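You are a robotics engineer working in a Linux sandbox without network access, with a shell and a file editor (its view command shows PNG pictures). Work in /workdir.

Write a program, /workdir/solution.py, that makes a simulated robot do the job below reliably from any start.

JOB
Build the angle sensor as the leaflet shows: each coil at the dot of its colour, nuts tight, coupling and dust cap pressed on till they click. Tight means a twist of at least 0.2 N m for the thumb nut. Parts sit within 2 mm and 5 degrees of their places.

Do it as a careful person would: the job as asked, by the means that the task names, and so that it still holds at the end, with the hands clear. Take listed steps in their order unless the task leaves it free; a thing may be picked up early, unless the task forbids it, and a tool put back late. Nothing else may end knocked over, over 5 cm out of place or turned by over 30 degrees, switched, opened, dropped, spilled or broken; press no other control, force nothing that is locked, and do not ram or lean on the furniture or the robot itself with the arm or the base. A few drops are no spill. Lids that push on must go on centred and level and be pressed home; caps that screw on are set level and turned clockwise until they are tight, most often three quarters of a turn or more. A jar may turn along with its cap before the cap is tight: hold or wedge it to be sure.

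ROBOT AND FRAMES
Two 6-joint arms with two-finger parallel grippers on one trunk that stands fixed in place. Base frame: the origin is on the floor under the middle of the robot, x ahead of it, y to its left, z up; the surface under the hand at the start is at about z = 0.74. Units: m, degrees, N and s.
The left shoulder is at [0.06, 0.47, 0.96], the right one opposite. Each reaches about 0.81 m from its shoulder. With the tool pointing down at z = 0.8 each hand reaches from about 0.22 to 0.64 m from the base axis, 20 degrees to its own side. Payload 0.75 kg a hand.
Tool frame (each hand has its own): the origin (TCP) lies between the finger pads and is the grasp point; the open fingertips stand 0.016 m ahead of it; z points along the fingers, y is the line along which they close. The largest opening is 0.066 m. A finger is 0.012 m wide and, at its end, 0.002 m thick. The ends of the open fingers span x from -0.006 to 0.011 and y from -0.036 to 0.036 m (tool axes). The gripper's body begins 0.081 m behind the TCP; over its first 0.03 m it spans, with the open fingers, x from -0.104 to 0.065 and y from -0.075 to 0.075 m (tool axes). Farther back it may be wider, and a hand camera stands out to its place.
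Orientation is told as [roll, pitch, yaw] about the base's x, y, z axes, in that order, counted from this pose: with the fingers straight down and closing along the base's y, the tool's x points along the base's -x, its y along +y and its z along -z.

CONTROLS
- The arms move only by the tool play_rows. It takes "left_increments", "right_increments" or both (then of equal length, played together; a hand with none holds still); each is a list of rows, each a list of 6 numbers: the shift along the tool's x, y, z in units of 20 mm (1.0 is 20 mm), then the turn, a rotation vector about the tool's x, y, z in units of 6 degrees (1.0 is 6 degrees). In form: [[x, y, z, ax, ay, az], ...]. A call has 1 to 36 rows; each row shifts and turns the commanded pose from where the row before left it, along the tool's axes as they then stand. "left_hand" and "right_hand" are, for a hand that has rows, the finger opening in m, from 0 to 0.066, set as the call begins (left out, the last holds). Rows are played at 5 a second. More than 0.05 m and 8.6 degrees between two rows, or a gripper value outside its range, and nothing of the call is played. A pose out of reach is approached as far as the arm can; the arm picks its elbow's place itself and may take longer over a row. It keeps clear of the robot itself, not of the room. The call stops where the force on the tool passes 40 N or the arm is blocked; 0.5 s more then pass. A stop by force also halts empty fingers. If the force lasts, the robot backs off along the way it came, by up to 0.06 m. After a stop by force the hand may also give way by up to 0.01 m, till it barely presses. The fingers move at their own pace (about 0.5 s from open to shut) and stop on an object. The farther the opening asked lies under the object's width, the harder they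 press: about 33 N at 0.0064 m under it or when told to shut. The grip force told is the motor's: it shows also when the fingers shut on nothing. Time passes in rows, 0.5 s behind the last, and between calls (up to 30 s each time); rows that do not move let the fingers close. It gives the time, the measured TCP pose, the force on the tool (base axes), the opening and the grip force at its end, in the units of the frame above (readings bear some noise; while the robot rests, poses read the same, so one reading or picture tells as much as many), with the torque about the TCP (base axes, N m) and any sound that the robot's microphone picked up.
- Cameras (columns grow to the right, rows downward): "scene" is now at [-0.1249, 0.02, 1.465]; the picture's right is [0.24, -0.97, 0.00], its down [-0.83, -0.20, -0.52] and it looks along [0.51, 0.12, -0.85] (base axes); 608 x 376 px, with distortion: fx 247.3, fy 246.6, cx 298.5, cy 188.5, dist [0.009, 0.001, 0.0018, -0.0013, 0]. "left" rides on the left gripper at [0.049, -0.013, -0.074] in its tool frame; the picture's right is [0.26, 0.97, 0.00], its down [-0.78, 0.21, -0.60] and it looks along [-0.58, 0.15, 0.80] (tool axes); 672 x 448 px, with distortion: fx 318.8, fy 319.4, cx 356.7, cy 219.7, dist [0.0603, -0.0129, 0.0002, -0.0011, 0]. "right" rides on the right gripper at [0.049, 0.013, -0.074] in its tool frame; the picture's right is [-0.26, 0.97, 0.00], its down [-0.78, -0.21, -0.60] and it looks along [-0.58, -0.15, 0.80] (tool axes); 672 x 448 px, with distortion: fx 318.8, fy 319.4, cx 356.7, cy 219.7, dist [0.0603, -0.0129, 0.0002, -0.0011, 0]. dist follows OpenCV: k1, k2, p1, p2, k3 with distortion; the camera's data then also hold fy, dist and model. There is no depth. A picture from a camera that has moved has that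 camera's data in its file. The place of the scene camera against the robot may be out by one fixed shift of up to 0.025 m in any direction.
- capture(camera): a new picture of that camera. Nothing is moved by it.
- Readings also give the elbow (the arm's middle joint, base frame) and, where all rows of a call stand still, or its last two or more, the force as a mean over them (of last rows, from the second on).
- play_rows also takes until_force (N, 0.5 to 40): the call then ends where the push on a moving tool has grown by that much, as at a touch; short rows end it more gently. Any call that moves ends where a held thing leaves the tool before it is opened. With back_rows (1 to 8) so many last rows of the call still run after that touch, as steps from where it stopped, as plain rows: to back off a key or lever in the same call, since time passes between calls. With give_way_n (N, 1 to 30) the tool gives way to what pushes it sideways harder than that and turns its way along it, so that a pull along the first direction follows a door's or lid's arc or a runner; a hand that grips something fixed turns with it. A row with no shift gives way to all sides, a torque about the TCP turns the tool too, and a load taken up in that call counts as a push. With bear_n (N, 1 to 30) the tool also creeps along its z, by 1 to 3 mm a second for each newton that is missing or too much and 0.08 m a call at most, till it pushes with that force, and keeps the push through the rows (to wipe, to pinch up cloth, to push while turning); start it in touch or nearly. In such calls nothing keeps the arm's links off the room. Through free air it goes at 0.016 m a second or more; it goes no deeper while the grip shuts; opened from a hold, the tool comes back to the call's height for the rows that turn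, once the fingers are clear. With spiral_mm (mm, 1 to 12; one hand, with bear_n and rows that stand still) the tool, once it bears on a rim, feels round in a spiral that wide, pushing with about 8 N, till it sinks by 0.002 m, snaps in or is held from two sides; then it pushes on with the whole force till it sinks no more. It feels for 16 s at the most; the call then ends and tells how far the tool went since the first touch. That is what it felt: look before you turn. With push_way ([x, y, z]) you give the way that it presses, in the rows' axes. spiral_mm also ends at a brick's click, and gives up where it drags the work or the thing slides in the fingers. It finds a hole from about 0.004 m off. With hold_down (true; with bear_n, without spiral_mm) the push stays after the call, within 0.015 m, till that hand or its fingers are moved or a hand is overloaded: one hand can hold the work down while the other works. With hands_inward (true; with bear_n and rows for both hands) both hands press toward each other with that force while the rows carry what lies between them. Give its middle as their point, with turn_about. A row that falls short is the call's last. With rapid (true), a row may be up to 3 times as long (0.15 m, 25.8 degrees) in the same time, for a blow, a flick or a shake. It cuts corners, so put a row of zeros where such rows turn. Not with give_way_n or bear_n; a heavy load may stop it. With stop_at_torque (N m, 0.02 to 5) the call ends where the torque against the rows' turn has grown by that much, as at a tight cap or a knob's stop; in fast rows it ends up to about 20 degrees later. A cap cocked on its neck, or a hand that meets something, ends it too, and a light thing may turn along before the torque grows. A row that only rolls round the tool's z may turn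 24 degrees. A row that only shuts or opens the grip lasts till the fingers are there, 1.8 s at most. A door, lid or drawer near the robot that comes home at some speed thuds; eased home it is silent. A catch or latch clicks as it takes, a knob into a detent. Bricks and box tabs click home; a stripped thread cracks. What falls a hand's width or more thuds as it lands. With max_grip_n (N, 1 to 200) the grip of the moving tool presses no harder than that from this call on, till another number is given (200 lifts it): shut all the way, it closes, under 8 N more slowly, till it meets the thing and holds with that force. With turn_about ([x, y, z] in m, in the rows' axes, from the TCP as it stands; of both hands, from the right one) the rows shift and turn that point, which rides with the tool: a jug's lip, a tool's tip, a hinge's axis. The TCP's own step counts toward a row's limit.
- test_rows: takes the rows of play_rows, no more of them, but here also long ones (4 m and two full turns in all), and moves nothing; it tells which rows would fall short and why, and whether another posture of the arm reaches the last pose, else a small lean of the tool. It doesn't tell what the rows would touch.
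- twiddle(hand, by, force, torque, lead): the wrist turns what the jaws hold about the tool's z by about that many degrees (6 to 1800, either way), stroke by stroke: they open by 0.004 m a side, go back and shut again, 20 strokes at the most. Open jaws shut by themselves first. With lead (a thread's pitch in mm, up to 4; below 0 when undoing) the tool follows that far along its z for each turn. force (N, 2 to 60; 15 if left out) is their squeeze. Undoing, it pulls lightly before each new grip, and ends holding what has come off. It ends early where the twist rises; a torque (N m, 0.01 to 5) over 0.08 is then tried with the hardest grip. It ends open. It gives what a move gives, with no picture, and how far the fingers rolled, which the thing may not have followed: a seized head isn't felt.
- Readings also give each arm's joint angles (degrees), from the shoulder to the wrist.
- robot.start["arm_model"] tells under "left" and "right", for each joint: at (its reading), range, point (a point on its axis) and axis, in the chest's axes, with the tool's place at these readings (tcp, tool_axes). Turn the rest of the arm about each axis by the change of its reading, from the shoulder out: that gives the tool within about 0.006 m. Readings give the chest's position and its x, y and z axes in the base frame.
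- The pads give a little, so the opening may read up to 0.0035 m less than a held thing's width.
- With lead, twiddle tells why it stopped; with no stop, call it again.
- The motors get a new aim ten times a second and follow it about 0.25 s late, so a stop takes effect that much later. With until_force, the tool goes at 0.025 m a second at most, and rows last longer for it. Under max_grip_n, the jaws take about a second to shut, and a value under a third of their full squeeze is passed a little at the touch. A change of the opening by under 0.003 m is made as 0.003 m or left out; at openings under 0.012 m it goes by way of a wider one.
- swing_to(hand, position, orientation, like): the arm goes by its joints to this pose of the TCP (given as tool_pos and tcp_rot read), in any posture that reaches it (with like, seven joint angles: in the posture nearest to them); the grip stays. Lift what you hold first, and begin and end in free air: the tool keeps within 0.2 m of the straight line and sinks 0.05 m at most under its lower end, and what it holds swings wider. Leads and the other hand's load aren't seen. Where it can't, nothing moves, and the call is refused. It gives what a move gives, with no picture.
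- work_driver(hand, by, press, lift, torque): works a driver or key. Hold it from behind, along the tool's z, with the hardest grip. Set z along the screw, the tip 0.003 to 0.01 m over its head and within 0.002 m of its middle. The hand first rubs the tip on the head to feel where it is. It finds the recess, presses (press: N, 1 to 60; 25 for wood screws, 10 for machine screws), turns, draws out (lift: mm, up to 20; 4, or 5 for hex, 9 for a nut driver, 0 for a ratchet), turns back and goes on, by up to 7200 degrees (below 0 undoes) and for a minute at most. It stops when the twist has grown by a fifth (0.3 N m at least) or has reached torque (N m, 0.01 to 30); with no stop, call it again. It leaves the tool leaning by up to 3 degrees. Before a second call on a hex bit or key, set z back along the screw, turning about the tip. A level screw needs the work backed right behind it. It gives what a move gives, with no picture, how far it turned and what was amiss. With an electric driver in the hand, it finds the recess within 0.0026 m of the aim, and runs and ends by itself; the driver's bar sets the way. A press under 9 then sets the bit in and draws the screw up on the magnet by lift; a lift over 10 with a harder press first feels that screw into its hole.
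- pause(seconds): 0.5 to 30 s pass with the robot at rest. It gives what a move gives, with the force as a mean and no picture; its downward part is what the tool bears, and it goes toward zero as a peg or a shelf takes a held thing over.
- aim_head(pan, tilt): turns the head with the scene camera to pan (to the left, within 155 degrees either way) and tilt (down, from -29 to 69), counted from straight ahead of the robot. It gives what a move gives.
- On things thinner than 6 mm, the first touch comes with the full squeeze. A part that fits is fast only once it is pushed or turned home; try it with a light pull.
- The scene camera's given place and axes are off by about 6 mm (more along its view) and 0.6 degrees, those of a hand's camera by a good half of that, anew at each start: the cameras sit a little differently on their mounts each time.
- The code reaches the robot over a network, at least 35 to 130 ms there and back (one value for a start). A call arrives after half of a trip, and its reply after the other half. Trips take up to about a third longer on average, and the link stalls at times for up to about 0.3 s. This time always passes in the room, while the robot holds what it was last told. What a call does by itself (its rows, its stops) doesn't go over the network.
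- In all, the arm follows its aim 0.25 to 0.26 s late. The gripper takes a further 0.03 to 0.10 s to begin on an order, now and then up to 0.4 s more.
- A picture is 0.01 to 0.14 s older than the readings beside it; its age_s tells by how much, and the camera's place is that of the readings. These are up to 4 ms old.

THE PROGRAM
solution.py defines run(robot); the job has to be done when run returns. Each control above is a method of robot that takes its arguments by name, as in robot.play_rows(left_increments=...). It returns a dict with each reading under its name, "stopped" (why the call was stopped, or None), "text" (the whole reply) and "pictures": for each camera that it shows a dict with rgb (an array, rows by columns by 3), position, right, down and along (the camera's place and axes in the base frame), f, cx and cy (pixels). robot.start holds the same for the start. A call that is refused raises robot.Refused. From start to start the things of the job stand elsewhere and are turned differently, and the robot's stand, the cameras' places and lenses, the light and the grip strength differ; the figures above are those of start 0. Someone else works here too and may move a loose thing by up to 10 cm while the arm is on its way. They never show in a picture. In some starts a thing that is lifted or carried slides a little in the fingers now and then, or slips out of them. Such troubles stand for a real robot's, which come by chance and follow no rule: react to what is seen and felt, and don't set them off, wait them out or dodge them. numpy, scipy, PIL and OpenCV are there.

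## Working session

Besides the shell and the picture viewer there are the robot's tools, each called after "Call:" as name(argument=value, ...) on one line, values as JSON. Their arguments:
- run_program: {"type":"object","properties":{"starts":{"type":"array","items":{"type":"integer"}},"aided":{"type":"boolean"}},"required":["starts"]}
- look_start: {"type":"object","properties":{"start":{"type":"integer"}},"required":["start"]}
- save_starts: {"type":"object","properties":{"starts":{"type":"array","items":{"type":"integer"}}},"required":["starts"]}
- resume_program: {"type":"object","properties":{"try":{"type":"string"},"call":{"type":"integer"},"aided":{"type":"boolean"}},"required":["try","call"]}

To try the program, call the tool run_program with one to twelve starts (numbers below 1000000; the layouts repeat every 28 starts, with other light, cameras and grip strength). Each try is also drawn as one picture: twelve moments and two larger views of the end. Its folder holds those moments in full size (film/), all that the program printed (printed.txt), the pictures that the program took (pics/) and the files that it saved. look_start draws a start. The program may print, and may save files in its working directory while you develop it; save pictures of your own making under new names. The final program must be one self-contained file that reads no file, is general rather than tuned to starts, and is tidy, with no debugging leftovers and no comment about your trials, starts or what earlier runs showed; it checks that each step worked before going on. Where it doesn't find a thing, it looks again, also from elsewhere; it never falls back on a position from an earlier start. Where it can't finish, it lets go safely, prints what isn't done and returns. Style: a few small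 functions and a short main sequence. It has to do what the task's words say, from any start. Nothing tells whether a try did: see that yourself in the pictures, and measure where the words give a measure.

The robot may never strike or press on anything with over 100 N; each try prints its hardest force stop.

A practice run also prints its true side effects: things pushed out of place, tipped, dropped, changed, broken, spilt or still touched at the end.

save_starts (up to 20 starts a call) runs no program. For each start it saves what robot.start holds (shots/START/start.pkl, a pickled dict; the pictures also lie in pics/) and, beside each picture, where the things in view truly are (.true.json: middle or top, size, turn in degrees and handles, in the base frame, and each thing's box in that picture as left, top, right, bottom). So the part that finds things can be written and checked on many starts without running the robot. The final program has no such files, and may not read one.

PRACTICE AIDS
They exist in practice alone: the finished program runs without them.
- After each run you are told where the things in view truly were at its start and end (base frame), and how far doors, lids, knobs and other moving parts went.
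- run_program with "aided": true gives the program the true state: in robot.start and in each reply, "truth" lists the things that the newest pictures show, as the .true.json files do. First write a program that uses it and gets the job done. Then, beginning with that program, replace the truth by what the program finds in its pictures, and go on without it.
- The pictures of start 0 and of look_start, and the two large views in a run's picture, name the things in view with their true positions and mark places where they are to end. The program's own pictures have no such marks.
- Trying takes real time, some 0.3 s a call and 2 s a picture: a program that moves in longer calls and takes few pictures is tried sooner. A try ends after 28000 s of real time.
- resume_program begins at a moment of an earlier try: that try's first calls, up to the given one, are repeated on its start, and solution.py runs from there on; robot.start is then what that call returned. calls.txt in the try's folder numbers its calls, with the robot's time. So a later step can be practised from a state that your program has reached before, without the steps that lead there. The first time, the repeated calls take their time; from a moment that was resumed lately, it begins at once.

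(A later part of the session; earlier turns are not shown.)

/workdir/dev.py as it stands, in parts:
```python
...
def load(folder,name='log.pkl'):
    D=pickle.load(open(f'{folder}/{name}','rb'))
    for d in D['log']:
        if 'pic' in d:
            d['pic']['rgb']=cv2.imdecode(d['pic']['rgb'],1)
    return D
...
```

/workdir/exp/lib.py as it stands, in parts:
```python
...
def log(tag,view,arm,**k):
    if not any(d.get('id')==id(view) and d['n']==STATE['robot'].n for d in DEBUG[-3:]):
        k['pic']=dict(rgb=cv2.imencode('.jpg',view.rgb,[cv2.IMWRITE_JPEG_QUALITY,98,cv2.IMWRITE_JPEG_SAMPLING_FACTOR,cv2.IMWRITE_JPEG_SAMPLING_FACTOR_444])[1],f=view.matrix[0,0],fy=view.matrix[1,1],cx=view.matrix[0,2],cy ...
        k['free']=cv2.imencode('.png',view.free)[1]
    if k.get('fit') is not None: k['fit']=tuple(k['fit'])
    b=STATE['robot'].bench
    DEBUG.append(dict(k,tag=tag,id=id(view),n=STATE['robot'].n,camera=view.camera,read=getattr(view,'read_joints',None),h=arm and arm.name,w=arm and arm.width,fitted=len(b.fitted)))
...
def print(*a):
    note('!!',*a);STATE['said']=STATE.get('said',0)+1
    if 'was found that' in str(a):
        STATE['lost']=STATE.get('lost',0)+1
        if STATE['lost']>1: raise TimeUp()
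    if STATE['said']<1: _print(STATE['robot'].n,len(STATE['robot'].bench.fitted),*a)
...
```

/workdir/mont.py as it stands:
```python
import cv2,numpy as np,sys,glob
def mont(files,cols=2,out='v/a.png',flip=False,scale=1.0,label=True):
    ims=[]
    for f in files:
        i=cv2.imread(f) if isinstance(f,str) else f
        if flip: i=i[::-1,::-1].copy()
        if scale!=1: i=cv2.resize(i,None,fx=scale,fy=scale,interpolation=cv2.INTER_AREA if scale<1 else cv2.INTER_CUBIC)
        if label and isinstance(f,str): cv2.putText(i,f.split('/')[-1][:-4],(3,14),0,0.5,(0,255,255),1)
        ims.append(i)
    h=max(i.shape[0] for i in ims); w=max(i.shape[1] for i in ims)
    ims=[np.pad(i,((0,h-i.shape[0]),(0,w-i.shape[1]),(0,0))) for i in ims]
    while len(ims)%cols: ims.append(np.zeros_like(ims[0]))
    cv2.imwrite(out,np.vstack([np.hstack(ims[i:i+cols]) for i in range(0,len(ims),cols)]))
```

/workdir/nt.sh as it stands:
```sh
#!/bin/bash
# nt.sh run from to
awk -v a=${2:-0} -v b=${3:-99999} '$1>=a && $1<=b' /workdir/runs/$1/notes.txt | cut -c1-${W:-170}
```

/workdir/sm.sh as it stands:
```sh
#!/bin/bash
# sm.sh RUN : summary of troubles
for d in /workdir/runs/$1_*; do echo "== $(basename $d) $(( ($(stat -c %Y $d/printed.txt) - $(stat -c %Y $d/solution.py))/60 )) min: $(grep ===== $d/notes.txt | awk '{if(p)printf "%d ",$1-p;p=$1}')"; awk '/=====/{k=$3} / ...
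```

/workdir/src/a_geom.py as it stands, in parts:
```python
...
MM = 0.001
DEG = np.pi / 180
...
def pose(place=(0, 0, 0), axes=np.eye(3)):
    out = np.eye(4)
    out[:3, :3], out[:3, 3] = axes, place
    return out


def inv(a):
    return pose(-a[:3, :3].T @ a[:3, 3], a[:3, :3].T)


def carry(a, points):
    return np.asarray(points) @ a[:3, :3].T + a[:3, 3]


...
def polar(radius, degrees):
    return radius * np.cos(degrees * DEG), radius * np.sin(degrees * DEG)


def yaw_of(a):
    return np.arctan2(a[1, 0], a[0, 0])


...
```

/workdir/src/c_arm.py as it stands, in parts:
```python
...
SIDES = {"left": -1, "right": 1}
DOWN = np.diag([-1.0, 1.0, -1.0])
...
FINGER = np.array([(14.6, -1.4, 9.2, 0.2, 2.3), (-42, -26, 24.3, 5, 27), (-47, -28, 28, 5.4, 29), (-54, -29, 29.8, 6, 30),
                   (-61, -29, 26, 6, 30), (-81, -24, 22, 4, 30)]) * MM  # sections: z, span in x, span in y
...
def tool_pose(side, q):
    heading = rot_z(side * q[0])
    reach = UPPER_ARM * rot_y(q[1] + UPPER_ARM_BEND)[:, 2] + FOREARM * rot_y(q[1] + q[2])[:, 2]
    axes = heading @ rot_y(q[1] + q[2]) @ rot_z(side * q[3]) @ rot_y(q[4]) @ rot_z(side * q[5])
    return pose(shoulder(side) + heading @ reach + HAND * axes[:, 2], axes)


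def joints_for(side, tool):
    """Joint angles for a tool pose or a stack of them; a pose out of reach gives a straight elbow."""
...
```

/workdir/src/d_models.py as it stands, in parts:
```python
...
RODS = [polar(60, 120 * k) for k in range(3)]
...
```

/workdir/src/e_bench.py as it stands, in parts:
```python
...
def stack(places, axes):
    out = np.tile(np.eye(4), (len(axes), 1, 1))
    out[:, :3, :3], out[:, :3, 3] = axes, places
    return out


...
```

Call:
run_program(starts=[122,150,88,100,91,38,60,44,63,99], aided=true)

```text
start 122: the program ran to its end; ended at 238 s after 138 calls; force stops 0; side effects: none; picture: runs/061_start122/film.png
truly, at the start (base frame, m): coil middle [0.503, 0.372, 0.753], turned -44.0 degrees; coil middle [0.35, 0.477, 0.753], turned 22.0 degrees; coil middle [0.367, 0.277, 0.759], turned -160.0 degrees; coil middle [0.66, 0.177, 0.753], turned -102.0 degrees; coil middle [0.403, 0.369, 0.759], turned 16.0 degrees; coil middle [0.518, 0.438, 0.753], turned 123.0 degrees; ball bearing middle [0.541, -0.053, 0.745], turned 73.0 degrees; ball bearing middle [0.635, 0.067, 0.745], turned 114.0 degrees; magnet shaft middle [0.405, 0.509, 0.779], turned 4.0 degrees; spacer middle [0.538, 0.298, 0.759], turned 153.0 degrees; spacer middle [0.701, 0.148, 0.759], turned -169.0 degrees; spacer middle [0.685, 0.102, 0.759], turned -83.0 degrees; round circuit board middle [0.355, -0.193, 0.761], turned 109.0 degrees; end plate middle [0.591, -0.181, 0.751], turned -78.0 degrees; thumb nut middle [0.353, 0.149, 0.747], turned 148.0 degrees; thumb nut middle [0.402, 0.133, 0.747], turned -79.0 degrees
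truly, at the end (base frame, m): coil middle [0.503, 0.372, 0.753], turned -44.0 degrees; coil middle [0.35, 0.477, 0.753], turned 22.0 degrees; coil middle [0.367, 0.277, 0.759], turned -160.0 degrees; coil middle [0.66, 0.177, 0.753], turned -102.0 degrees; coil middle [0.403, 0.369, 0.759], turned 16.0 degrees; coil middle [0.518, 0.438, 0.753], turned 123.0 degrees; ball bearing middle [0.541, -0.053, 0.745], turned 73.0 degrees; ball bearing middle [0.52, 0.1, 0.765], turned 79.0 degrees; magnet shaft middle [0.405, 0.509, 0.779], turned 4.0 degrees; spacer middle [0.538, 0.298, 0.759], turned 153.0 degrees; spacer middle [0.701, 0.148, 0.759], turned -169.0 degrees; spacer middle [0.685, 0.102, 0.759], turned -83.0 degrees; round circuit board middle [0.355, -0.193, 0.761], turned 109.0 degrees; end plate middle [0.591, -0.181, 0.751], turned -78.0 degrees; thumb nut middle [0.353, 0.149, 0.747], turned 148.0 degrees; thumb nut middle [0.402, 0.133, 0.747], turned -79.0 degrees
fitted 1 cpu 42 rss [269, 196]

start 150: the program ran to its end; ended at 331 s after 195 calls; force stops 1, the hardest at 40 N; side effects: none; picture: runs/061_start150/film.png
truly, at the start (base frame, m): coil middle [0.503, 0.372, 0.753], turned -44.0 degrees; coil middle [0.35, 0.477, 0.753], turned 22.0 degrees; coil middle [0.367, 0.277, 0.759], turned -160.0 degrees; coil middle [0.66, 0.177, 0.753], turned -102.0 degrees; coil middle [0.403, 0.369, 0.759], turned 16.0 degrees; coil middle [0.518, 0.438, 0.753], turned 123.0 degrees; ball bearing middle [0.541, -0.053, 0.745], turned 73.0 degrees; ball bearing middle [0.635, 0.067, 0.745], turned 114.0 degrees; magnet shaft middle [0.405, 0.509, 0.779], turned 4.0 degrees; spacer middle [0.538, 0.298, 0.759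], turned 153.0 degrees; spacer middle [0.701, 0.148, 0.759], turned -169.0 degrees; spacer middle [0.685, 0.102, 0.759], turned -83.0 degrees; round circuit board middle [0.355, -0.193, 0.761], turned 109.0 degrees; end plate middle [0.591, -0.181, 0.751], turned -78.0 degrees; thumb nut middle [0.353, 0.149, 0.747], turned 148.0 degrees; thumb nut middle [0.402, 0.133, 0.747], turned -79.0 degrees
truly, at the end (base frame, m): coil middle [0.503, 0.372, 0.753], turned -44.0 degrees; coil middle [0.35, 0.477, 0.753], turned 22.0 degrees; coil middle [0.367, 0.277, 0.759], turned -160.0 degrees; coil middle [0.66, 0.177, 0.753], turned -102.0 degrees; coil middle [0.403, 0.369, 0.759], turned 16.0 degrees; coil middle [0.518, 0.438, 0.753], turned 123.0 degrees; ball bearing middle [0.52, 0.1, 0.765], turned 136.0 degrees; ball bearing middle [0.635, 0.067, 0.745], turned 114.0 degrees; magnet shaft middle [0.405, 0.509, 0.779], turned 4.0 degrees; spacer middle [0.538, 0.298, 0.759], turned 153.0 degrees; spacer middle [0.701, 0.148, 0.759], turned -169.0 degrees; spacer middle [0.685, 0.102, 0.759], turned -83.0 degrees; round circuit board middle [0.355, -0.193, 0.761], turned 109.0 degrees; end plate middle [0.591, -0.181, 0.751], turned -78.0 degrees; thumb nut middle [0.353, 0.149, 0.747], turned 148.0 degrees; thumb nut middle [0.402, 0.133, 0.747], turned -79.0 degrees
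fitted 1 cpu 60 rss [282, 208]

start 88: the program ran to its end; ended at 237 s after 133 calls; force stops 0; side effects: none; picture: runs/061_start88/film.png
truly, at the start (base frame, m): coil middle [0.422, 0.423, 0.759], turned -98.0 degrees; coil middle [0.328, 0.5, 0.753], turned 78.0 degrees; coil middle [0.336, 0.347, 0.753], turned -52.0 degrees; coil middle [0.418, 0.361, 0.759], turned -141.0 degrees; coil middle [0.367, 0.423, 0.759], turned 33.0 degrees; coil middle [0.47, 0.378, 0.759], turned 36.0 degrees; ball bearing middle [0.624, 0.499, 0.745], turned 130.0 degrees; ball bearing middle [0.652, 0.113, 0.745], turned -70.0 degrees; magnet shaft middle [0.39, 0.223, 0.779], turned 5.0 degrees; spacer middle [0.567, 0.299, 0.759], turned 131.0 degrees; spacer middle [0.506, 0.329, 0.759], turned -74.0 degrees; spacer middle [0.637, 0.214, 0.759], turned 2.0 degrees; round circuit board middle [0.411, -0.239, 0.759], turned 172.0 degrees; end plate middle [0.614, -0.248, 0.751], turned -164.0 degrees; thumb nut middle [0.324, 0.271, 0.747], turned -33.0 degrees; thumb nut middle [0.331, 0.213, 0.747], turned 4.0 degrees
truly, at the end (base frame, m): coil middle [0.422, 0.423, 0.759], turned -98.0 degrees; coil middle [0.328, 0.5, 0.753], turned 78.0 degrees; coil middle [0.336, 0.347, 0.753], turned -52.0 degrees; coil middle [0.418, 0.361, 0.759], turned -141.0 degrees; coil middle [0.367, 0.423, 0.759], turned 33.0 degrees; coil middle [0.47, 0.378, 0.759], turned 36.0 degrees; ball bearing middle [0.624, 0.499, 0.745], turned 130.0 degrees; ball bearing middle [0.52, 0.15, 0.765], turned -109.0 degrees; magnet shaft middle [0.39, 0.223, 0.779], turned 5.0 degrees; spacer middle [0.567, 0.299, 0.759], turned 131.0 degrees; spacer middle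 [0.506, 0.329, 0.759], turned -74.0 degrees; spacer middle [0.637, 0.214, 0.759], turned 2.0 degrees; round circuit board middle [0.411, -0.239, 0.759], turned 172.0 degrees; end plate middle [0.614, -0.248, 0.751], turned -164.0 degrees; thumb nut middle [0.324, 0.271, 0.747], turned -33.0 degrees; thumb nut middle [0.331, 0.213, 0.747], turned 4.0 degrees
fitted 1 cpu 44 rss [267, 183]

start 100: the program ran to its end; ended at 333 s after 202 calls; force stops 3, the hardest at 45 N; side effects: none; picture: runs/061_start100/film.png
truly, at the start (base frame, m): coil middle [0.552, 0.205, 0.753], turned -176.0 degrees; coil middle [0.334, 0.35, 0.753], turned 31.0 degrees; coil middle [0.358, 0.143, 0.753], turned -49.0 degrees; coil middle [0.47, 0.252, 0.759], turned 81.0 degrees; coil middle [0.354, 0.248, 0.757], turned 18.0 degrees; coil middle [0.441, 0.323, 0.759], turned -105.0 degrees; ball bearing middle [0.482, 0.435, 0.745], turned 114.0 degrees; ball bearing middle [0.654, 0.06, 0.745], turned -59.0 degrees; magnet shaft middle [0.579, 0.386, 0.779], turned 24.0 degrees; spacer middle [0.653, 0.117, 0.759], turned 89.0 degrees; spacer middle [0.725, 0.306, 0.759], turned -64.0 degrees; spacer middle [0.555, 0.249, 0.759], turned 150.0 degrees; round circuit board middle [0.491, -0.377, 0.753], turned 71.0 degrees; end plate middle [0.685, -0.289, 0.751], turned -174.0 degrees; thumb nut middle [0.346, 0.069, 0.747], turned -81.0 degrees; thumb nut middle [0.407, 0.07, 0.747], turned -177.0 degrees
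truly, at the end (base frame, m): coil middle [0.552, 0.205, 0.753], turned -176.0 degrees; coil middle [0.334, 0.35, 0.753], turned 31.0 degrees; coil middle [0.358, 0.143, 0.753], turned -49.0 degrees; coil middle [0.47, 0.252, 0.759], turned 81.0 degrees; coil middle [0.354, 0.248, 0.757], turned 18.0 degrees; coil middle [0.441, 0.323, 0.759], turned -105.0 degrees; ball bearing middle [0.482, 0.435, 0.745], turned 114.0 degrees; ball bearing middle [0.52, 0.05, 0.765], turned -90.0 degrees; magnet shaft middle [0.579, 0.386, 0.779], turned 24.0 degrees; spacer middle [0.653, 0.117, 0.759], turned 89.0 degrees; spacer middle [0.725, 0.306, 0.759], turned -64.0 degrees; spacer middle [0.555, 0.249, 0.759], turned 150.0 degrees; round circuit board middle [0.491, -0.377, 0.753], turned 71.0 degrees; end plate middle [0.685, -0.289, 0.751], turned -174.0 degrees; thumb nut middle [0.346, 0.069, 0.747], turned -81.0 degrees; thumb nut middle [0.407, 0.07, 0.747], turned -177.0 degrees
fitted 1 cpu 50 rss [299, 201]

start 91: the program ran to its end; ended at 216 s after 124 calls; force stops 0; side effects: none; picture: runs/061_start91/film.png
truly, at the start (base frame, m): coil middle [0.466, 0.195, 0.759], turned -116.0 degrees; coil middle [0.477, 0.382, 0.753], turned 130.0 degrees; coil middle [0.353, 0.127, 0.756], turned 117.0 degrees; coil middle [0.421, 0.18, 0.759], turned -90.0 degrees; coil middle [0.415, 0.245, 0.759], turned -59.0 degrees; coil middle [0.577, 0.315, 0.753], turned 133.0 degrees; ball bearing middle [0.541, 0.115, 0.745], turned 173.0 degrees; ball bearing middle [0.648, -0.053, 0.745], turned 66.0 degrees; magnet shaft middle [0.319, 0.247, 0.779], turned -87.0 degrees; spacer middle [0.508, 0.305, 0.759], turned 34.0 degrees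; spacer middle [0.579, 0.274, 0.759], turned -105.0 degrees; spacer middle [0.641, 0.043, 0.759], turned 84.0 degrees; round circuit board middle [0.455, -0.439, 0.759], turned 48.0 degrees; end plate middle [0.655, -0.306, 0.751], turned -89.0 degrees; thumb nut middle [0.397, 0.074, 0.747], turned 7.0 degrees; thumb nut middle [0.395, -0.015, 0.747], turned 80.0 degrees
truly, at the end (base frame, m): coil middle [0.466, 0.195, 0.759], turned -116.0 degrees; coil middle [0.477, 0.382, 0.753], turned 130.0 degrees; coil middle [0.353, 0.127, 0.756], turned 117.0 degrees; coil middle [0.421, 0.18, 0.759], turned -90.0 degrees; coil middle [0.415, 0.245, 0.759], turned -59.0 degrees; coil middle [0.577, 0.315, 0.753], turned 133.0 degrees; ball bearing middle [0.541, 0.115, 0.745], turned 173.0 degrees; ball bearing middle [0.52, -0.05, 0.765], turned 85.0 degrees; magnet shaft middle [0.319, 0.247, 0.779], turned -87.0 degrees; spacer middle [0.508, 0.305, 0.759], turned 34.0 degrees; spacer middle [0.579, 0.274, 0.759], turned -105.0 degrees; spacer middle [0.641, 0.043, 0.759], turned 84.0 degrees; round circuit board middle [0.455, -0.439, 0.759], turned 48.0 degrees; end plate middle [0.655, -0.306, 0.751], turned -89.0 degrees; thumb nut middle [0.397, 0.074, 0.747], turned 7.0 degrees; thumb nut middle [0.395, -0.015, 0.747], turned 80.0 degrees
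fitted 1 cpu 36 rss [255, 167]

start 38: the program ran to its end; ended at 429 s after 277 calls; force stops 4, the hardest at 44 N; side effects: none; picture: runs/061_start38/film.png
truly, at the start (base frame, m): coil middle [0.503, 0.372, 0.753], turned -44.0 degrees; coil middle [0.35, 0.477, 0.753], turned 22.0 degrees; coil middle [0.367, 0.277, 0.759], turned -160.0 degrees; coil middle [0.66, 0.177, 0.753], turned -102.0 degrees; coil middle [0.403, 0.369, 0.759], turned 16.0 degrees; coil middle [0.518, 0.438, 0.753], turned 123.0 degrees; ball bearing middle [0.541, -0.053, 0.745], turned 73.0 degrees; ball bearing middle [0.635, 0.067, 0.745], turned 114.0 degrees; magnet shaft middle [0.405, 0.509, 0.779], turned 4.0 degrees; spacer middle [0.538, 0.298, 0.759], turned 153.0 degrees; spacer middle [0.701, 0.148, 0.759], turned -169.0 degrees; spacer middle [0.685, 0.102, 0.759], turned -83.0 degrees; round circuit board middle [0.355, -0.193, 0.761], turned 109.0 degrees; end plate middle [0.591, -0.181, 0.751], turned -78.0 degrees; thumb nut middle [0.353, 0.149, 0.747], turned 148.0 degrees; thumb nut middle [0.402, 0.133, 0.747], turned -79.0 degrees
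truly, at the end (base frame, m): coil middle [0.503, 0.372, 0.753], turned -44.0 degrees; coil middle [0.35, 0.477, 0.753], turned 22.0 degrees; coil middle [0.367, 0.277, 0.759], turned -160.0 degrees; coil middle [0.66, 0.177, 0.753], turned -102.0 degrees; coil middle [0.403, 0.369, 0.759], turned 16.0 degrees; coil middle [0.518, 0.438, 0.753], turned 123.0 degrees; ball bearing middle [0.541, -0.053, 0.745], turned 73.0 degrees; ball bearing middle [0.52, 0.1, 0.765], turned 132.0 degrees; magnet shaft middle [0.405, 0.509, 0.779], turned 4.0 degrees; spacer middle [0.538, 0.298, 0.759], turned 153.0 degrees; spacer middle [0.701, 0.148, 0.759], turned -169.0 degrees; spacer middle [0.685, 0.102, 0.759], turned -83.0 degrees; round circuit board middle [0.355, -0.193, 0.761], turned 109.0 degrees; end plate middle [0.591, -0.181, 0.751], turned -78.0 degrees; thumb nut middle [0.353, 0.149, 0.747], turned 148.0 degrees; thumb nut middle [0.402, 0.133, 0.747], turned -79.0 degrees
fitted 1 cpu 61 rss [278, 199]

start 60: the program ran to its end; ended at 252 s after 140 calls; force stops 0; side effects: none; picture: runs/061_start60/film.png
truly, at the start (base frame, m): coil middle [0.422, 0.423, 0.759], turned -98.0 degrees; coil middle [0.328, 0.5, 0.753], turned 78.0 degrees; coil middle [0.336, 0.347, 0.753], turned -52.0 degrees; coil middle [0.418, 0.361, 0.759], turned -141.0 degrees; coil middle [0.367, 0.423, 0.759], turned 33.0 degrees; coil middle [0.47, 0.378, 0.759], turned 36.0 degrees; ball bearing middle [0.624, 0.499, 0.745], turned 130.0 degrees; ball bearing middle [0.652, 0.113, 0.745], turned -70.0 degrees; magnet shaft middle [0.39, 0.223, 0.779], turned 5.0 degrees; spacer middle [0.567, 0.299, 0.759], turned 131.0 degrees; spacer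 middle [0.506, 0.329, 0.759], turned -74.0 degrees; spacer middle [0.637, 0.214, 0.759], turned 2.0 degrees; round circuit board middle [0.411, -0.239, 0.759], turned 172.0 degrees; end plate middle [0.614, -0.248, 0.751], turned -164.0 degrees; thumb nut middle [0.324, 0.271, 0.747], turned -33.0 degrees; thumb nut middle [0.331, 0.213, 0.747], turned 4.0 degrees
truly, at the end (base frame, m): coil middle [0.422, 0.423, 0.759], turned -98.0 degrees; coil middle [0.328, 0.5, 0.753], turned 78.0 degrees; coil middle [0.336, 0.347, 0.753], turned -52.0 degrees; coil middle [0.418, 0.361, 0.759], turned -141.0 degrees; coil middle [0.367, 0.423, 0.759], turned 33.0 degrees; coil middle [0.47, 0.378, 0.759], turned 36.0 degrees; ball bearing middle [0.624, 0.499, 0.745], turned 130.0 degrees; ball bearing middle [0.52, 0.15, 0.765], turned -113.0 degrees; magnet shaft middle [0.39, 0.223, 0.779], turned 5.0 degrees; spacer middle [0.567, 0.299, 0.759], turned 131.0 degrees; spacer middle [0.506, 0.329, 0.759], turned -74.0 degrees; spacer middle [0.637, 0.214, 0.759], turned 2.0 degrees; round circuit board middle [0.411, -0.239, 0.759], turned 172.0 degrees; end plate middle [0.614, -0.248, 0.751], turned -164.0 degrees; thumb nut middle [0.324, 0.271, 0.747], turned -33.0 degrees; thumb nut middle [0.331, 0.213, 0.747], turned 4.0 degrees
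fitted 1 cpu 33 rss [287, 204]

start 44: the program ran to its end; ended at 225 s after 129 calls; force stops 0; side effects: none; picture: runs/061_start44/film.png
truly, at the start (base frame, m): coil middle [0.552, 0.205, 0.753], turned -176.0 degrees; coil middle [0.334, 0.35, 0.753], turned 31.0 degrees; coil middle [0.358, 0.143, 0.753], turned -49.0 degrees; coil middle [0.47, 0.252, 0.759], turned 81.0 degrees; coil middle [0.354, 0.248, 0.757], turned 18.0 degrees; coil middle [0.441, 0.323, 0.759], turned -105.0 degrees; ball bearing middle [0.482, 0.435, 0.745], turned 114.0 degrees; ball bearing middle [0.654, 0.06, 0.745], turned -59.0 degrees; magnet shaft middle [0.579, 0.386, 0.779], turned 24.0 degrees; spacer middle [0.653, 0.117, 0.759], turned 89.0 degrees; spacer middle [0.725, 0.306, 0.759], turned -64.0 degrees; spacer middle [0.555, 0.249, 0.759], turned 150.0 degrees; round circuit board middle [0.491, -0.377, 0.753], turned 71.0 degrees; end plate middle [0.685, -0.289, 0.751], turned -174.0 degrees; thumb nut middle [0.346, 0.069, 0.747], turned -81.0 degrees; thumb nut middle [0.407, 0.07, 0.747], turned -177.0 degrees
truly, at the end (base frame, m): coil middle [0.552, 0.205, 0.753], turned -176.0 degrees; coil middle [0.334, 0.35, 0.753], turned 31.0 degrees; coil middle [0.358, 0.143, 0.753], turned -49.0 degrees; coil middle [0.47, 0.252, 0.759], turned 81.0 degrees; coil middle [0.354, 0.248, 0.757], turned 18.0 degrees; coil middle [0.441, 0.323, 0.759], turned -105.0 degrees; ball bearing middle [0.482, 0.435, 0.745], turned 114.0 degrees; ball bearing middle [0.52, 0.05, 0.765], turned -105.0 degrees; magnet shaft middle [0.579, 0.386, 0.779], turned 24.0 degrees; spacer middle [0.653, 0.117, 0.759], turned 89.0 degrees;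 spacer middle [0.725, 0.306, 0.759], turned -64.0 degrees; spacer middle [0.555, 0.249, 0.759], turned 150.0 degrees; round circuit board middle [0.491, -0.377, 0.753], turned 71.0 degrees; end plate middle [0.685, -0.289, 0.751], turned -174.0 degrees; thumb nut middle [0.346, 0.069, 0.747], turned -81.0 degrees; thumb nut middle [0.407, 0.07, 0.747], turned -177.0 degrees
fitted 1 cpu 47 rss [327, 209]

start 63: the program ran to its end; ended at 221 s after 132 calls; force stops 0; side effects: none; picture: runs/061_start63/film.png
truly, at the start (base frame, m): coil middle [0.466, 0.195, 0.759], turned -116.0 degrees; coil middle [0.477, 0.382, 0.753], turned 130.0 degrees; coil middle [0.353, 0.127, 0.756], turned 117.0 degrees; coil middle [0.421, 0.18, 0.759], turned -90.0 degrees; coil middle [0.415, 0.245, 0.759], turned -59.0 degrees; coil middle [0.577, 0.315, 0.753], turned 133.0 degrees; ball bearing middle [0.541, 0.115, 0.745], turned 173.0 degrees; ball bearing middle [0.648, -0.053, 0.745], turned 66.0 degrees; magnet shaft middle [0.319, 0.247, 0.779], turned -87.0 degrees; spacer middle [0.508, 0.305, 0.759], turned 34.0 degrees; spacer middle [0.579, 0.274, 0.759], turned -105.0 degrees; spacer middle [0.641, 0.043, 0.759], turned 84.0 degrees; round circuit board middle [0.455, -0.439, 0.759], turned 48.0 degrees; end plate middle [0.655, -0.306, 0.751], turned -89.0 degrees; thumb nut middle [0.397, 0.074, 0.747], turned 7.0 degrees; thumb nut middle [0.395, -0.015, 0.747], turned 80.0 degrees
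truly, at the end (base frame, m): coil middle [0.466, 0.195, 0.759], turned -116.0 degrees; coil middle [0.477, 0.382, 0.753], turned 130.0 degrees; coil middle [0.353, 0.127, 0.756], turned 117.0 degrees; coil middle [0.421, 0.18, 0.759], turned -90.0 degrees; coil middle [0.415, 0.245, 0.759], turned -59.0 degrees; coil middle [0.577, 0.315, 0.753], turned 133.0 degrees; ball bearing middle [0.541, 0.115, 0.745], turned 173.0 degrees; ball bearing middle [0.52, -0.05, 0.765], turned 88.0 degrees; magnet shaft middle [0.319, 0.247, 0.779], turned -87.0 degrees; spacer middle [0.508, 0.305, 0.759], turned 34.0 degrees; spacer middle [0.579, 0.274, 0.759], turned -105.0 degrees; spacer middle [0.641, 0.043, 0.759], turned 84.0 degrees; round circuit board middle [0.455, -0.439, 0.759], turned 48.0 degrees; end plate middle [0.655, -0.306, 0.751], turned -89.0 degrees; thumb nut middle [0.397, 0.074, 0.747], turned 7.0 degrees; thumb nut middle [0.395, -0.015, 0.747], turned 80.0 degrees
fitted 1 cpu 37 rss [272, 209]

start 99: the program ran to its end; ended at 207 s after 124 calls; force stops 0; side effects: none; picture: runs/061_start99/film.png
truly, at the start (base frame, m): coil middle [0.446, 0.438, 0.752], turned 98.0 degrees; coil middle [0.329, 0.531, 0.753], turned -27.0 degrees; coil middle [0.291, 0.393, 0.753], turned -104.0 degrees; coil middle [0.339, 0.25, 0.753], turned -98.0 degrees; coil middle [0.316, 0.467, 0.759], turned 65.0 degrees; coil middle [0.426, 0.533, 0.753], turned -112.0 degrees; ball bearing middle [0.626, 0.075, 0.745], turned 127.0 degrees; ball bearing middle [0.377, -0.235, 0.745], turned 115.0 degrees; magnet shaft middle [0.524, 0.338, 0.779], turned -75.0 degrees; spacer middle [0.396, 0.286, 0.746], turned -170.0 degrees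; spacer middle [0.459, 0.48, 0.759], turned -123.0 degrees; spacer middle [0.373, 0.111, 0.759], turned 62.0 degrees; round circuit board middle [0.372, -0.164, 0.763], turned 99.0 degrees; end plate middle [0.545, -0.198, 0.751], turned -175.0 degrees; thumb nut middle [0.288, 0.275, 0.747], turned -91.0 degrees; thumb nut middle [0.292, 0.124, 0.747], turned -143.0 degrees
truly, at the end (base frame, m): coil middle [0.446, 0.438, 0.752], turned 98.0 degrees; coil middle [0.329, 0.531, 0.753], turned -27.0 degrees; coil middle [0.291, 0.393, 0.753], turned -104.0 degrees; coil middle [0.339, 0.25, 0.753], turned -98.0 degrees; coil middle [0.316, 0.467, 0.759], turned 65.0 degrees; coil middle [0.426, 0.533, 0.753], turned -112.0 degrees; ball bearing middle [0.47, 0.15, 0.765], turned 169.0 degrees; ball bearing middle [0.377, -0.235, 0.745], turned 115.0 degrees; magnet shaft middle [0.524, 0.338, 0.779], turned -75.0 degrees; spacer middle [0.396, 0.286, 0.746], turned -170.0 degrees; spacer middle [0.459, 0.48, 0.759], turned -123.0 degrees; spacer middle [0.373, 0.111, 0.759], turned 62.0 degrees; round circuit board middle [0.372, -0.164, 0.763], turned 99.0 degrees; end plate middle [0.545, -0.198, 0.751], turned -175.0 degrees; thumb nut middle [0.288, 0.275, 0.747], turned -91.0 degrees; thumb nut middle [0.292, 0.124, 0.747], turned -143.0 degrees
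fitted 1 cpu 34 rss [300, 222]
```

```bash
cd /workdir && ./sm.sh 061; for s in 150 100 38; do echo "#### $s"; W=150 ./nt.sh 061_start$s 78 | grep -v -E "travel|found|peck|sensor|press" | head -42; done
```

```text
== 061_start100 6 min: 
== 061_start122 5 min: 
== 061_start150 6 min: 
    108 1x 0:  something is in the way of the fingers
== 061_start38 7 min: 
    97 2x 0:  something is in the way of the fingers
== 061_start44 4 min: 
== 061_start60 4 min: 
== 061_start63 4 min: 
== 061_start88 4 min: 
== 061_start91 4 min: 
== 061_start99 4 min: 
#### 150
80 sightings [9,9]
80 ===== 0 bearing t 132 cpu 22 rss [260,169]
80 drag 6.14 2.35 left [-7.1,67.6,1.0] 1.11 50
84 loose 0.64 0 [-0.6,-0.4,-0.2,1.1,0.4,-0.1]
91 hooked [4.7,3.2,5.7]
92 drag 6.63 2.2 left [7.1,67.6,1.0] 1.21 50
95 loose 0.64 0 [-0.0,0.0,-0.2,0.1,0.5,0.1]
102 hooked [4.7,2.6,5.5]
103 route bearing 1 left 9.72 40.0 6.65 3.0756779
103 route bearing 1 left 9.72 40.0 6.65 3.0756779
106 loose 0.64 0 [-0.1,0.3,0.3,-0.1,0.8,-0.0]
108 STOP stopped in row 5 (left hand): the force on the tool passed its limit at 40 N (the readings are from after the 
108 !! Trying again: something is in the way of the fingers
110 drag 1000.0 2.19 left False inf 50
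110 route bearing 1 left 5.69 40.0 2.62 3.0756779
110 route bearing 2 right 4.64 20.0 0.84 0.4794197
113 loose 0.74 0 [0.6,-0.0,-0.3,1.3,-1.0,0.0]
118 gripped 30.8 [1.4,1.8,1.0] q3 50.39
120 held 0.69 166 [-2.7,0.2,0.9,-0.3,-1.2,0.2]
122 held 0.66 164 [-0.0,-0.1,0.1,0.5,0.2,-0.3]
128 route bearing 1 left 0.83 5.0 0.19 0.6326083
131 loose 0.78 0 [-1.8,0.2,-2.8,-1.2,0.1,0.3]
135 gripped 30.6 [0.3,-0.2,-0.5] q3 66.16
137 held 0.71 163 [-0.4,-0.1,-0.6,-0.7,-0.9,0.1]
140 held 0.62 161 [0.4,-0.1,-0.7,0.3,0.1,-0.0]
140   true-mine [-0.2,-0.4,0.6] tilt 2 0.3
142 rim 5.62
149 SEATED? 0.33 169 [0.2,-0.1,0.0,0.0,0.1,-0.0] free 0.69 173 [0.3,0.1,3.9,1.0,-1.0,-0.0] true [0.7,0.2,5.4] 2
168 SEATED? 0.48 169 [0.4,-0.1,0.1,0.1,0.0,-0.0] free 0.66 170 [-0.4,-0.1,1.2,1.6,8.8,0.3] true [0.6,0.2,3.3] 9
194 SEATED? 0.73 165 [-0.1,0.1,-0.2,-0.0,0.1,-0.0] free 0.76 166 [0.2,-0.4,-1.0,-2.1,0.1,0.0] true [0.4,0.1,0.3] 0
#### 100
87 sightings [9,9]
87 ===== 0 bearing t 141 cpu 34 rss [269,177]
87 drag 7.43 1.3 left [-24.0,41.6,1.0] 1.64 50
90 loose 0.64 0 [2.1,1.9,-1.8,-0.7,2.5,-0.1]
92 hooked [0.7,-1.6,1.0]
93 dragged [-24.1,34.6,4.5]
94 route bearing 1 left 3.95 35.0 1.48 2.47796
94 route bearing 1 left 3.95 35.0 1.48 2.47796
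96 loose 0.65 0 [4.4,-8.2,-0.1,0.3,1.3,-0.2]
96 route bearing 1 left 6.96 35.0 4.48 2.47796
96 route bearing 1 left 6.96 35.0 4.48 2.47796
98 loose 0.63 0 [-0.2,-0.6,-0.1,0.6,1.0,0.1]
105 gripped 30.3 [1.1,-1.1,2.8] q3 41.91
107 held 0.6 177 [-1.3,-0.3,3.3,0.8,0.8,-1.0]
110 held 0.61 178 [0.3,0.2,-0.1,-0.9,1.2,1.2]
110   true-mine [-0.8,1.4,1.5] tilt 1 1.9
114 rim 4.57
121 SEATED? 0.31 166 [0.1,-0.5,0.2,0.1,-0.1,0.0] free 0.49 170 [0.6,-0.1,2.1,-4.4,9.2,-175.7] true [-0.9,0.6,5.2] 10
140 SEATED? 0.31 165 [-0.1,0.2,-0.0,0.1,0.1,0.0] free 0.43 167 [-0.3,0.3,0.4,4.9,5.8,0.1] true [-1.0,0.7,4.4] 16
151 STOP stopped in row 5 (left hand): the force on the tool passed its limit at 40 N (the readings are from after the 
167 STOP stopped in row 3 (left hand): the force on the tool passed its limit at 45 N (the readings are from after the 
171 SEATED? 0.52 150 [0.4,-0.2,0.1,-0.0,0.0,-0.0] free 0.81 153 [0.7,-1.0,2.8,-6.7,-4.4,0.0] true [-0.2,-1.2,3.6] 12
184 STOP stopped in row 5 (left hand): the force on the tool passed its limit at 43 N (the readings are from after the 
201 SEATED? 0.68 165 [-0.3,0.1,-0.2,0.1,0.0,-0.0] free 0.71 165 [0.0,-0.3,-1.4,-0.1,1.0,0.0] true [-0.2,-0.2,0.3] 0
#### 38
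78 sightings [9,9]
78 ===== 0 bearing t 131 cpu 23 rss [249,167]
78 drag 5.99 2.09 left [-7.1,67.6,1.0] 0.92 50
81 loose 0.73 0 [-0.3,-1.6,-1.2,-1.5,-1.4,0.2]
86 hooked [1.6,-0.6,1.2]
87 dragged [-8.2,62.1,1.6]
88 route bearing 1 left 3.73 25.0 2.2 1.5298035
88 route bearing 1 left 3.73 25.0 2.2 1.5298035
90 loose 0.75 0 [-0.1,-3.1,-1.1,0.3,-0.8,0.1]
97 !! Trying again: something is in the way of the fingers
99 route bearing 1 left 3.75 25.0 2.22 1.5298035
99 route bearing 1 left 3.75 25.0 2.22 1.5298035
102 loose 0.77 0 [0.1,-1.1,-0.9,-0.1,-0.7,-0.0]
109 !! Trying again: something is in the way of the fingers
111 drag 1000.0 0.25 left [15.7,-3.3,1.0] 2.95 30
113 loose 0.71 0 [0.7,0.1,-0.4,-0.1,-0.3,0.0]
120 hooked [1.7,-0.7,0.9]
121 dragged [15.4,-3.2,0.5]
122 drag 2.9 0.79 left [-16.0,0.0,1.0] 1000.04 39
122 route bearing 1 left 5.37 35.0 2.9 2.4742115
122 route bearing 1 left 5.37 35.0 2.9 2.4742115
124 loose 0.71 0 [0.5,-0.2,-0.2,-0.6,0.1,0.0]
131 gripped 30.3 [1.6,0.2,-0.5] q3 39.03
133 held 0.71 162 [-1.3,-0.2,1.3,-0.4,0.0,0.5]
136 held 0.61 50 [0.4,-0.0,0.2,0.0,1.9,-0.0]
136   true-mine [-0.9,1.6,0.8] tilt 0 1.9
141 rim 5.07
150 SEATED? 0.38 127 [-0.2,-0.1,0.0,0.0,0.0,-0.0] free 0.47 145 [0.1,-0.5,2.7,7.0,5.3,0.2] true [1.4,-0.4,3.8] 13
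164 STOP stopped in row 2 (left hand): the force on the tool passed its limit at 40 N (the readings are from after the 
168 SEATED? 0.44 169 [0.2,-0.1,0.1,0.0,0.0,0.0] free 0.78 168 [-0.5,0.6,1.7,8.4,6.8,0.0] true [0.9,0.2,2.9] 13
184 STOP stopped in row 2 (left hand): the force on the tool passed its limit at 44 N (the readings are from after the 
202 STOP stopped in row 2 (left hand): the force on the tool passed its limit at 43 N (the readings are from after the 
206 SEATED? 0.46 170 [0.3,-0.4,0.1,0.1,0.0,0.0] free 0.82 170 [-0.2,0.5,1.8,8.8,6.4,0.1] true [1.0,0.1,3.2] 13
242 SEATED? 0.44 170 [0.3,-0.3,0.1,0.1,0.0,0.0] free 0.82 170 [-0.4,0.5,2.1,8.6,7.1,0.1] true [1.1,0.3,3.1] 12
257 STOP stopped in row 4 (left hand): the force on the tool passed its limit at 43 N (the readings are from after the 
276 SEATED? 0.78 166 [-0.0,0.2,-0.1,0.0,-0.0,-0.0] free 0.8 167 [0.4,-0.4,-1.3,-1.4,0.0,-0.0] true [0.6,0.2,0.2] 0
```

```bash
cd /workdir && cat t51.py; python t51.py 061_start150 left 84 93; python t51.py 061_start150 left 106 109;  python t51.py 061_start38 left 82 98; python t51.py 061_start122 left 84 93
```

```text
from dev import *
L=pickle.load(open('runs/%s/log.pkl'%sys.argv[1],'rb'));h=sys.argv[2];sd=SIDES[h];pc=0
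for c in L['calls']:
    r=c['reply']
    if int(sys.argv[3])<=c['n']<=int(sys.argv[4]) and h in c['arms']:
        a=c['arms'][h]
        axes = Rotation.from_euler("xyz", r[h+"_tcp_rot"], degrees=True).as_matrix() @ DOWN
        rd=pose(r[h+'_tool_pos'],axes);q=joints_for(sd,rd);qc=joints_for(sd,a['command'])
        tip=carry(tool_pose(sd,q+L['arms'][h]['offsets']),[.004,0,.015])-L['base'][:3,3]
        print(c['n'],a['rows'],'tip',(tip/MM).round(1),'err',((rd[:3,3]-tool_pose(sd,a['goal'])[:3,3])/MM).round(1),'q-cmd',((q-qc)/DEG).round(1),'way',a['way'][[1,2]].round(1),'w',round(r[h+'_width']/MM,1),'F',np.round(r[h+'_ft_force']).astype(int),'dt',round(r['clock']-pc,1),{k[-4:]:v for k,v in c['args'].items()},r['stopped'] or '')
    pc=r.get('clock') or pc
85 4 tip [118.4 -29.4   2.7] err [2.5 5.1 0.4] q-cmd [-0.7  0.3  1.6  1.1 -0.2 -1.5] way [ 1. -1.] w 0.0 F [-8  7  5] dt 1.7 {} 
86 1 tip [119.2 -30.9   1.7] err [ 3.4  3.6 -0.5] q-cmd [-0.6  0.8  0.7 -0.1  0.1 -0.4] way [ 1. -1.] w 0.0 F [-8  6  4] dt 0.8 {} 
87 1 tip [119.5 -30.5   1.6] err [ 3.6  3.9 -0.6] q-cmd [-0.6  2.6 -0.1 -0.6  0.   0.5] way [-1.  1.] w 0.0 F [12 -3 -7] dt 0.8 {} 
88 1 tip [119.1 -30.3   1.5] err [ 3.3  4.1 -0.7] q-cmd [-0.6  2.6  0.  -0.8 -0.1  0.7] way [-1.  1.] w 0.0 F [ 8 -1 -6] dt 0.9 {} 
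89 1 tip [119.2 -30.    1.4] err [ 3.4  4.4 -0.8] q-cmd [-0.6  2.6 -0.  -1.3 -0.1  1.3] way [-1.  1.] w 0.0 F [ 9 -1 -7] dt 0.8 {} 
90 1 tip [119.1 -30.8   2.3] err [3.3 3.7 0. ] q-cmd [-0.6  2.5  0.  -0.2 -0.   0.1] way [-1.  1.] w 0.0 F [12 -1 -6] dt 0.8 {} 
91 3 tip [120.4 -31.3  -5.1] err [5.2 2.8 7.6] q-cmd [-0.6 -0.   1.1  0.3 -0.1 -0.4] way [ 1. -1.] w 0.0 F [-3  6  6] dt 1.2 {} 
92 7 tip [118.8 -32.3  33.5] err [-1.5 -1.  -1.4] q-cmd [-0.1  2.5  0.3 -0.1  0.2 -0.2] way [-1.  1.] w 0.0 F [14 -4 -6] dt 2.1 {} 
93 2 tip [ 94.6 -30.1  49.6] err [ -8.1 -12.2   2.1] q-cmd [ 1.5  2.1  0.3 -0.4  0.2  0.3] way [-1.  1.] w 0.0 F [10 -6 -6] dt 11.8 {'hand': 0.0} 
107 3 tip [111.6 -30.3   5.5] err [-0.6 -0.8  0.4] q-cmd [-0.1  0.3  1.6 -0.1 -0.3  0.1] way [ 1. -1.] w 40.1 F [-11   7   3] dt 1.7 {'ip_n': 60, 'hand': 0.04} 
108 5 tip [113.6 -33.7  -6.6] err [-2.7  1.1  7.2] q-cmd [-0.3 -0.7  2.1  0.4  1.  -0.9] way [ 1. -1.] w 40.1 F [5 0 4] dt 1.9 {} stopped in row 5 (left hand): the force on the tool passed its limit at 40 N (the readings are from after the stop); the commanded pose is now the measured one
109 2 tip [116.2 -34.7  -1.8] err [ 2.5 -1.   4.7] q-cmd [-0.   1.4  0.3 -0.2 -0.   0.3] way [-0.  0.] w 40.1 F [ 0  0 -5] dt 1.0 {} 
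82 4 tip [114.6 -33.    2.8] err [-0.3  1.9  0.6] q-cmd [-0.4  0.3  1.6  0.2  0.1 -0.5] way [ 1. -1.] w 0.0 F [-11   6   4] dt 1.6 {} 
83 1 tip [116.4 -34.4   1.9] err [ 1.4  0.4 -0.2] q-cmd [-0.2  0.8  0.4 -1.   0.3  0.7] way [ 1. -1.] w 0.0 F [-12   7   4] dt 0.7 {} 
84 1 tip [115.3 -36.2   3.9] err [ 0.3 -1.2  1.6] q-cmd [-0.2  2.5  0.2  0.1  0.2 -0.6] way [-1.  1.] w 0.0 F [14 -6 -7] dt 0.9 {} 
85 1 tip [113.9 -34.8   3. ] err [-1.   0.   0.9] q-cmd [-0.2  2.3  0.4 -0.4  0.4  0. ] way [-1.  1.] w 0.0 F [ 1  0 -4] dt 0.8 {} 
86 3 tip [116.5 -35.5  -9.6] err [ 2.3 -1.   3.2] q-cmd [-0.2  0.7  0.4 -0.6  0.2  0.4] way [ 1. -1.] w 0.0 F [-5  2  4] dt 1.1 {} 
87 17 tip [109.1  27.6 -10.3] err [-0.5 -6.   3.7] q-cmd [ 0.8  2.3 -0.  -0.8 -0.   1.1] way [-1.  1.] w 0.0 F [11 -8 -3] dt 4.0 {} 
88 7 tip [110.4  27.7  28.8] err [ 1.2  0.  -0.8] q-cmd [ 0.3  2.7  0.6 -0.6  0.1  0.4] way [-1. -1.] w 0.0 F [ 0  0 -3] dt 2.0 {} 
89 7 tip [96.9 31.7 34.3] err [-0.1  1.9  0.3] q-cmd [-0.4  0.2  1.7  0.5 -0.3 -0.4] way [ 1. -1.] w 39.9 F [-11   9   1] dt 4.7 {'hand': 0.04} 
91 4 tip [106.2  27.7  12.4] err [3.5 1.2 7.7] q-cmd [-0.4  0.   0.8 -0.1  0.   0.2] way [ 1. -1.] w 39.9 F [-11   9   6] dt 1.5 {'ip_n': 60, 'hand': 0.04} 
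92 1 tip [105.8  27.6  12. ] err [3.2 1.1 7.3] q-cmd [-0.4  0.2 -0.2  0.1  0.5  0.2] way [1. 1.] w 39.9 F [-8  7  8] dt 0.8 {} 
93 1 tip [105.9  27.6  12. ] err [3.3 1.1 7.3] q-cmd [-0.4  0.2 -0.4  0.3  0.7  0.2] way [1. 1.] w 39.9 F [0 1 7] dt 0.7 {} 
94 1 tip [107.   26.9  12.1] err [4.3 0.5 7.4] q-cmd [-0.4 -0.   0.3  0.2 -0.3  0. ] way [1. 1.] w 39.9 F [11 -6 10] dt 0.8 {} 
95 1 tip [106.5  27.2  11.5] err [3.9 0.8 6.8] q-cmd [-0.5  0.1  0.2  0.  -0.4  0.1] way [1. 1.] w 40.5 F [1 3 7] dt 0.8 {} 
96 1 tip [106.2  27.4  11.5] err [3.6 1.  6.8] q-cmd [-0.5  0.1  0.   0.3 -0.   0.3] way [1. 1.] w 40.5 F [4 0 6] dt 0.7 {} 
97 6 tip [ 97.3  22.  -17.6] err [-9.2 -4.7 -2.8] q-cmd [ 0.6  0.4  1.7  0.4  1.2 -0.5] way [ 1. -1.] w 39.9 F [-11   9   5] dt 1.8 {} 
98 2 tip [ 95.5  22.8 -17.3] err [-1.7  0.7  0.3] q-cmd [ 0.1  1.4  0.7  0.2  0.7 -0.1] way [-0.  0.] w 40.2 F [ 5 -2  2] dt 1.0 {} 
84 1 tip [119.5 -30.1   2.4] err [3.3 3.7 0.5] q-cmd [-0.6  0.6  0.9 -0.4 -0.1  0.1] way [ 1. -1.] w 0.0 F [-10   7   4] dt 0.8 {} 
85 1 tip [119.6 -30.1   2.4] err [3.4 3.7 0.5] q-cmd [-0.6  1.1  0.2 -0.4 -0.3  0.3] way [0.4 1. ] w 0.0 F [ 9 -2  0] dt 0.8 {} 
86 1 tip [119.1 -29.4   0.9] err [ 3.   4.4 -1. ] q-cmd [-0.7  1.5  0.3  0.3 -0.2 -0.4] way [0.1 1. ] w 0.0 F [10 -3 -1] dt 0.8 {} 
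87 1 tip [118.5 -29.2   0.3] err [ 2.4  4.6 -1.5] q-cmd [-0.6  2.5  1.1 -0.2  0.  -0. ] way [-1. -1.] w 0.0 F [ 3  2 -5] dt 0.8 {} 
88 1 tip [118.5 -29.1   0.3] err [ 2.4  4.7 -1.5] q-cmd [-0.6  2.5  1.1 -0.4 -0.   0.2] way [-1. -1.] w 0.0 F [ 2  2 -6] dt 0.8 {} 
89 3 tip [121.2 -32.   -6.6] err [5.7 1.4 6.5] q-cmd [-0.6  0.5  0.2 -0.2  0.5  0.1] way [ 1. -1.] w 0.0 F [-5  6  6] dt 1.2 {} 
90 8 tip [119.2   3.6  -9.6] err [5.7 4.2 4.1] q-cmd [-0.8  0.5  0.4  0.7  0.2 -1.4] way [ 1. -1.] w 0.0 F [-8 11  4] dt 2.1 {} 
91 7 tip [110.1 -11.3  30.3] err [ -9.  -14.7  -0.2] q-cmd [ 1.2  2.7  0.   0.3  0.5 -0.4] way [-1.   0.3] w 0.0 F [ 6 -4 -4] dt 2.1 {} 
92 3 tip [105.2   6.8  33.3] err [-0.6 -1.  -0.5] q-cmd [-0.2  0.6  1.   0.7 -0.1 -0.9] way [ 1. -1.] w 40.0 F [-11  10   2] dt 3.6 {'hand': 0.04} 
```

```bash
cd /workdir && cat > t75.py <<'EOF'
from dev import *
def fgap(p,o):
    x0,x1,y0,y1=(np.interp(-p[...,2],-FINGER[:,0],c) for c in FINGER.T[1:])
    y=abs(p[...,1])-o/2
    b=np.stack([np.maximum(x0-p[...,0],p[...,0]-x1),np.maximum(y0-y,y-y1),p[...,2]-FINGER[0,0]],-1)
    return np.linalg.norm(np.maximum(b,0),axis=-1)+np.minimum(b.max(-1),0)
for run,h,ns in(('061_start150','left',(85,86,88,91,107,108)),('061_start122','left',(84,86,88,89,90)),('061_start38','left',(82,85,86,87,91,92,95,97))):
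  L=pickle.load(open('runs/%s/log.pkl'%run,'rb'));sd=SIDES[h];print(run,yaw_of(L['base'])/DEG)
  for c in L['calls']:
    r=c['reply']
    if c['n'] in ns:
        axes = Rotation.from_euler("xyz", r[h+"_tcp_rot"], degrees=True).as_matrix() @ DOWN
        T=tool_pose(sd,joints_for(sd,pose(r[h+'_tool_pos'],axes))+L['arms'][h]['offsets'])
        G=tool_pose(sd,c['arms'][h]['goal']+L['arms'][h]['offsets'])
        P=np.array([np.r_[np.add(rod,polar(3,a)),z] for rod in RODS for z in np.arange(57.4,0,-2) for a in range(0,360,30)])*MM
        out=[]
        for t in(T,G):
            p=carry(inv(t)@L['base'],P);g=fgap(p,r[h+'_width']);k=g.argmin();out+=[round(g[k]/MM,1),(p[k]/MM).round(1),P[k,2]/MM,'|']
        print(' ',c['n'],round(r[h+'_width']/MM),*out)
EOF
python t75.py
```

```text
061_start150 0.5039124915705893
  85 0 -5.4 [ -0.3 -24.6 -65.4] 57.4 | -10.1 [  1.1 -19.9 -67.5] 57.4 |
  86 0 -5.4 [  0.2 -24.6 -67.3] 57.4 | -10.1 [  1.1 -19.9 -67.5] 57.4 |
  88 0 -5.5 [  0.1 -24.5 -67.2] 57.4 | -10.1 [ 14.9 -19.9 -55.9] 39.4 |
  91 0 -5.3 [ -5.1 -24.7 -72.6] 57.4 | -10.4 [ 15.4 -19.6 -54.6] 23.4 |
  107 40 1.8 [ 26.9 -23.6 -46.1] 37.4 | 0.6 [ 26.6 -24.7 -46.1] 37.4 |
  108 40 0.7 [ 10.  -24.2 -72.7] 57.4 | -0.7 [  7.  -24.8 -80.2] 57.4 |
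061_start122 0.35021537990099216
  84 0 -5.0 [  7.5 -25.  -66.5] 57.4 | -9.3 [  7.8 -20.7 -67.3] 57.4 |
  86 0 -4.6 [ 18.7 -25.4 -54.3] 39.4 | -9.3 [ 17.7 -20.7 -57.4] 43.4 |
  88 0 -4.9 [ 18.2 -25.1 -54.1] 39.4 | -9.3 [  7.8 -20.7 -67.3] 57.4 |
  89 0 -4.6 [  2.2 -25.4 -74.6] 57.4 | -9.6 [ 19.5 -20.4 -54.6] 25.4 |
  90 0 -4.7 [  7.8 -25.3 -69.6] 57.4 | -10.9 [  3.3 -19.1 -71.1] 57.4 |
061_start38 0.46258881901009474
  82 0 4.8 [  1.9 -34.8 -54.9] 49.4 | 4.3 [ -3.5 -34.3 -62. ] 57.4 |
  85 0 3.6 [  4.7 -33.6 -54.5] 47.4 | 4.3 [ -3.5 -34.3 -62. ] 57.4 |
  86 0 5.3 [-11.9 -35.3 -70.5] 57.4 | 3.8 [  4.8 -33.8 -54.3] 31.399999999999995 |
  87 0 15.6 [ -6.5 -45.6 -57.6] 57.4 | 21.1 [ -6.8 -51.1 -54.1] 51.4 |
  91 40 -2.2 [ 23.5 -27.3 -44.2] 57.4 | -4.0 [ 22.7 -29.3 -45.2] 51.4 |
  92 40 -2.4 [ 23.7 -28.7 -44.4] 57.4 | -4.0 [ 22.7 -29.3 -45.2] 51.4 |
  95 40 -2.7 [ 23.9 -28.6 -45.1] 57.4 | -3.7 [ 22.7 -29.3 -45.2] 51.4 |
  97 40 -0.3 [ 21.7 -24.7 -35.9] 21.4 | -4.2 [ 15.8 -29.3 -70.2] 57.4 |
```

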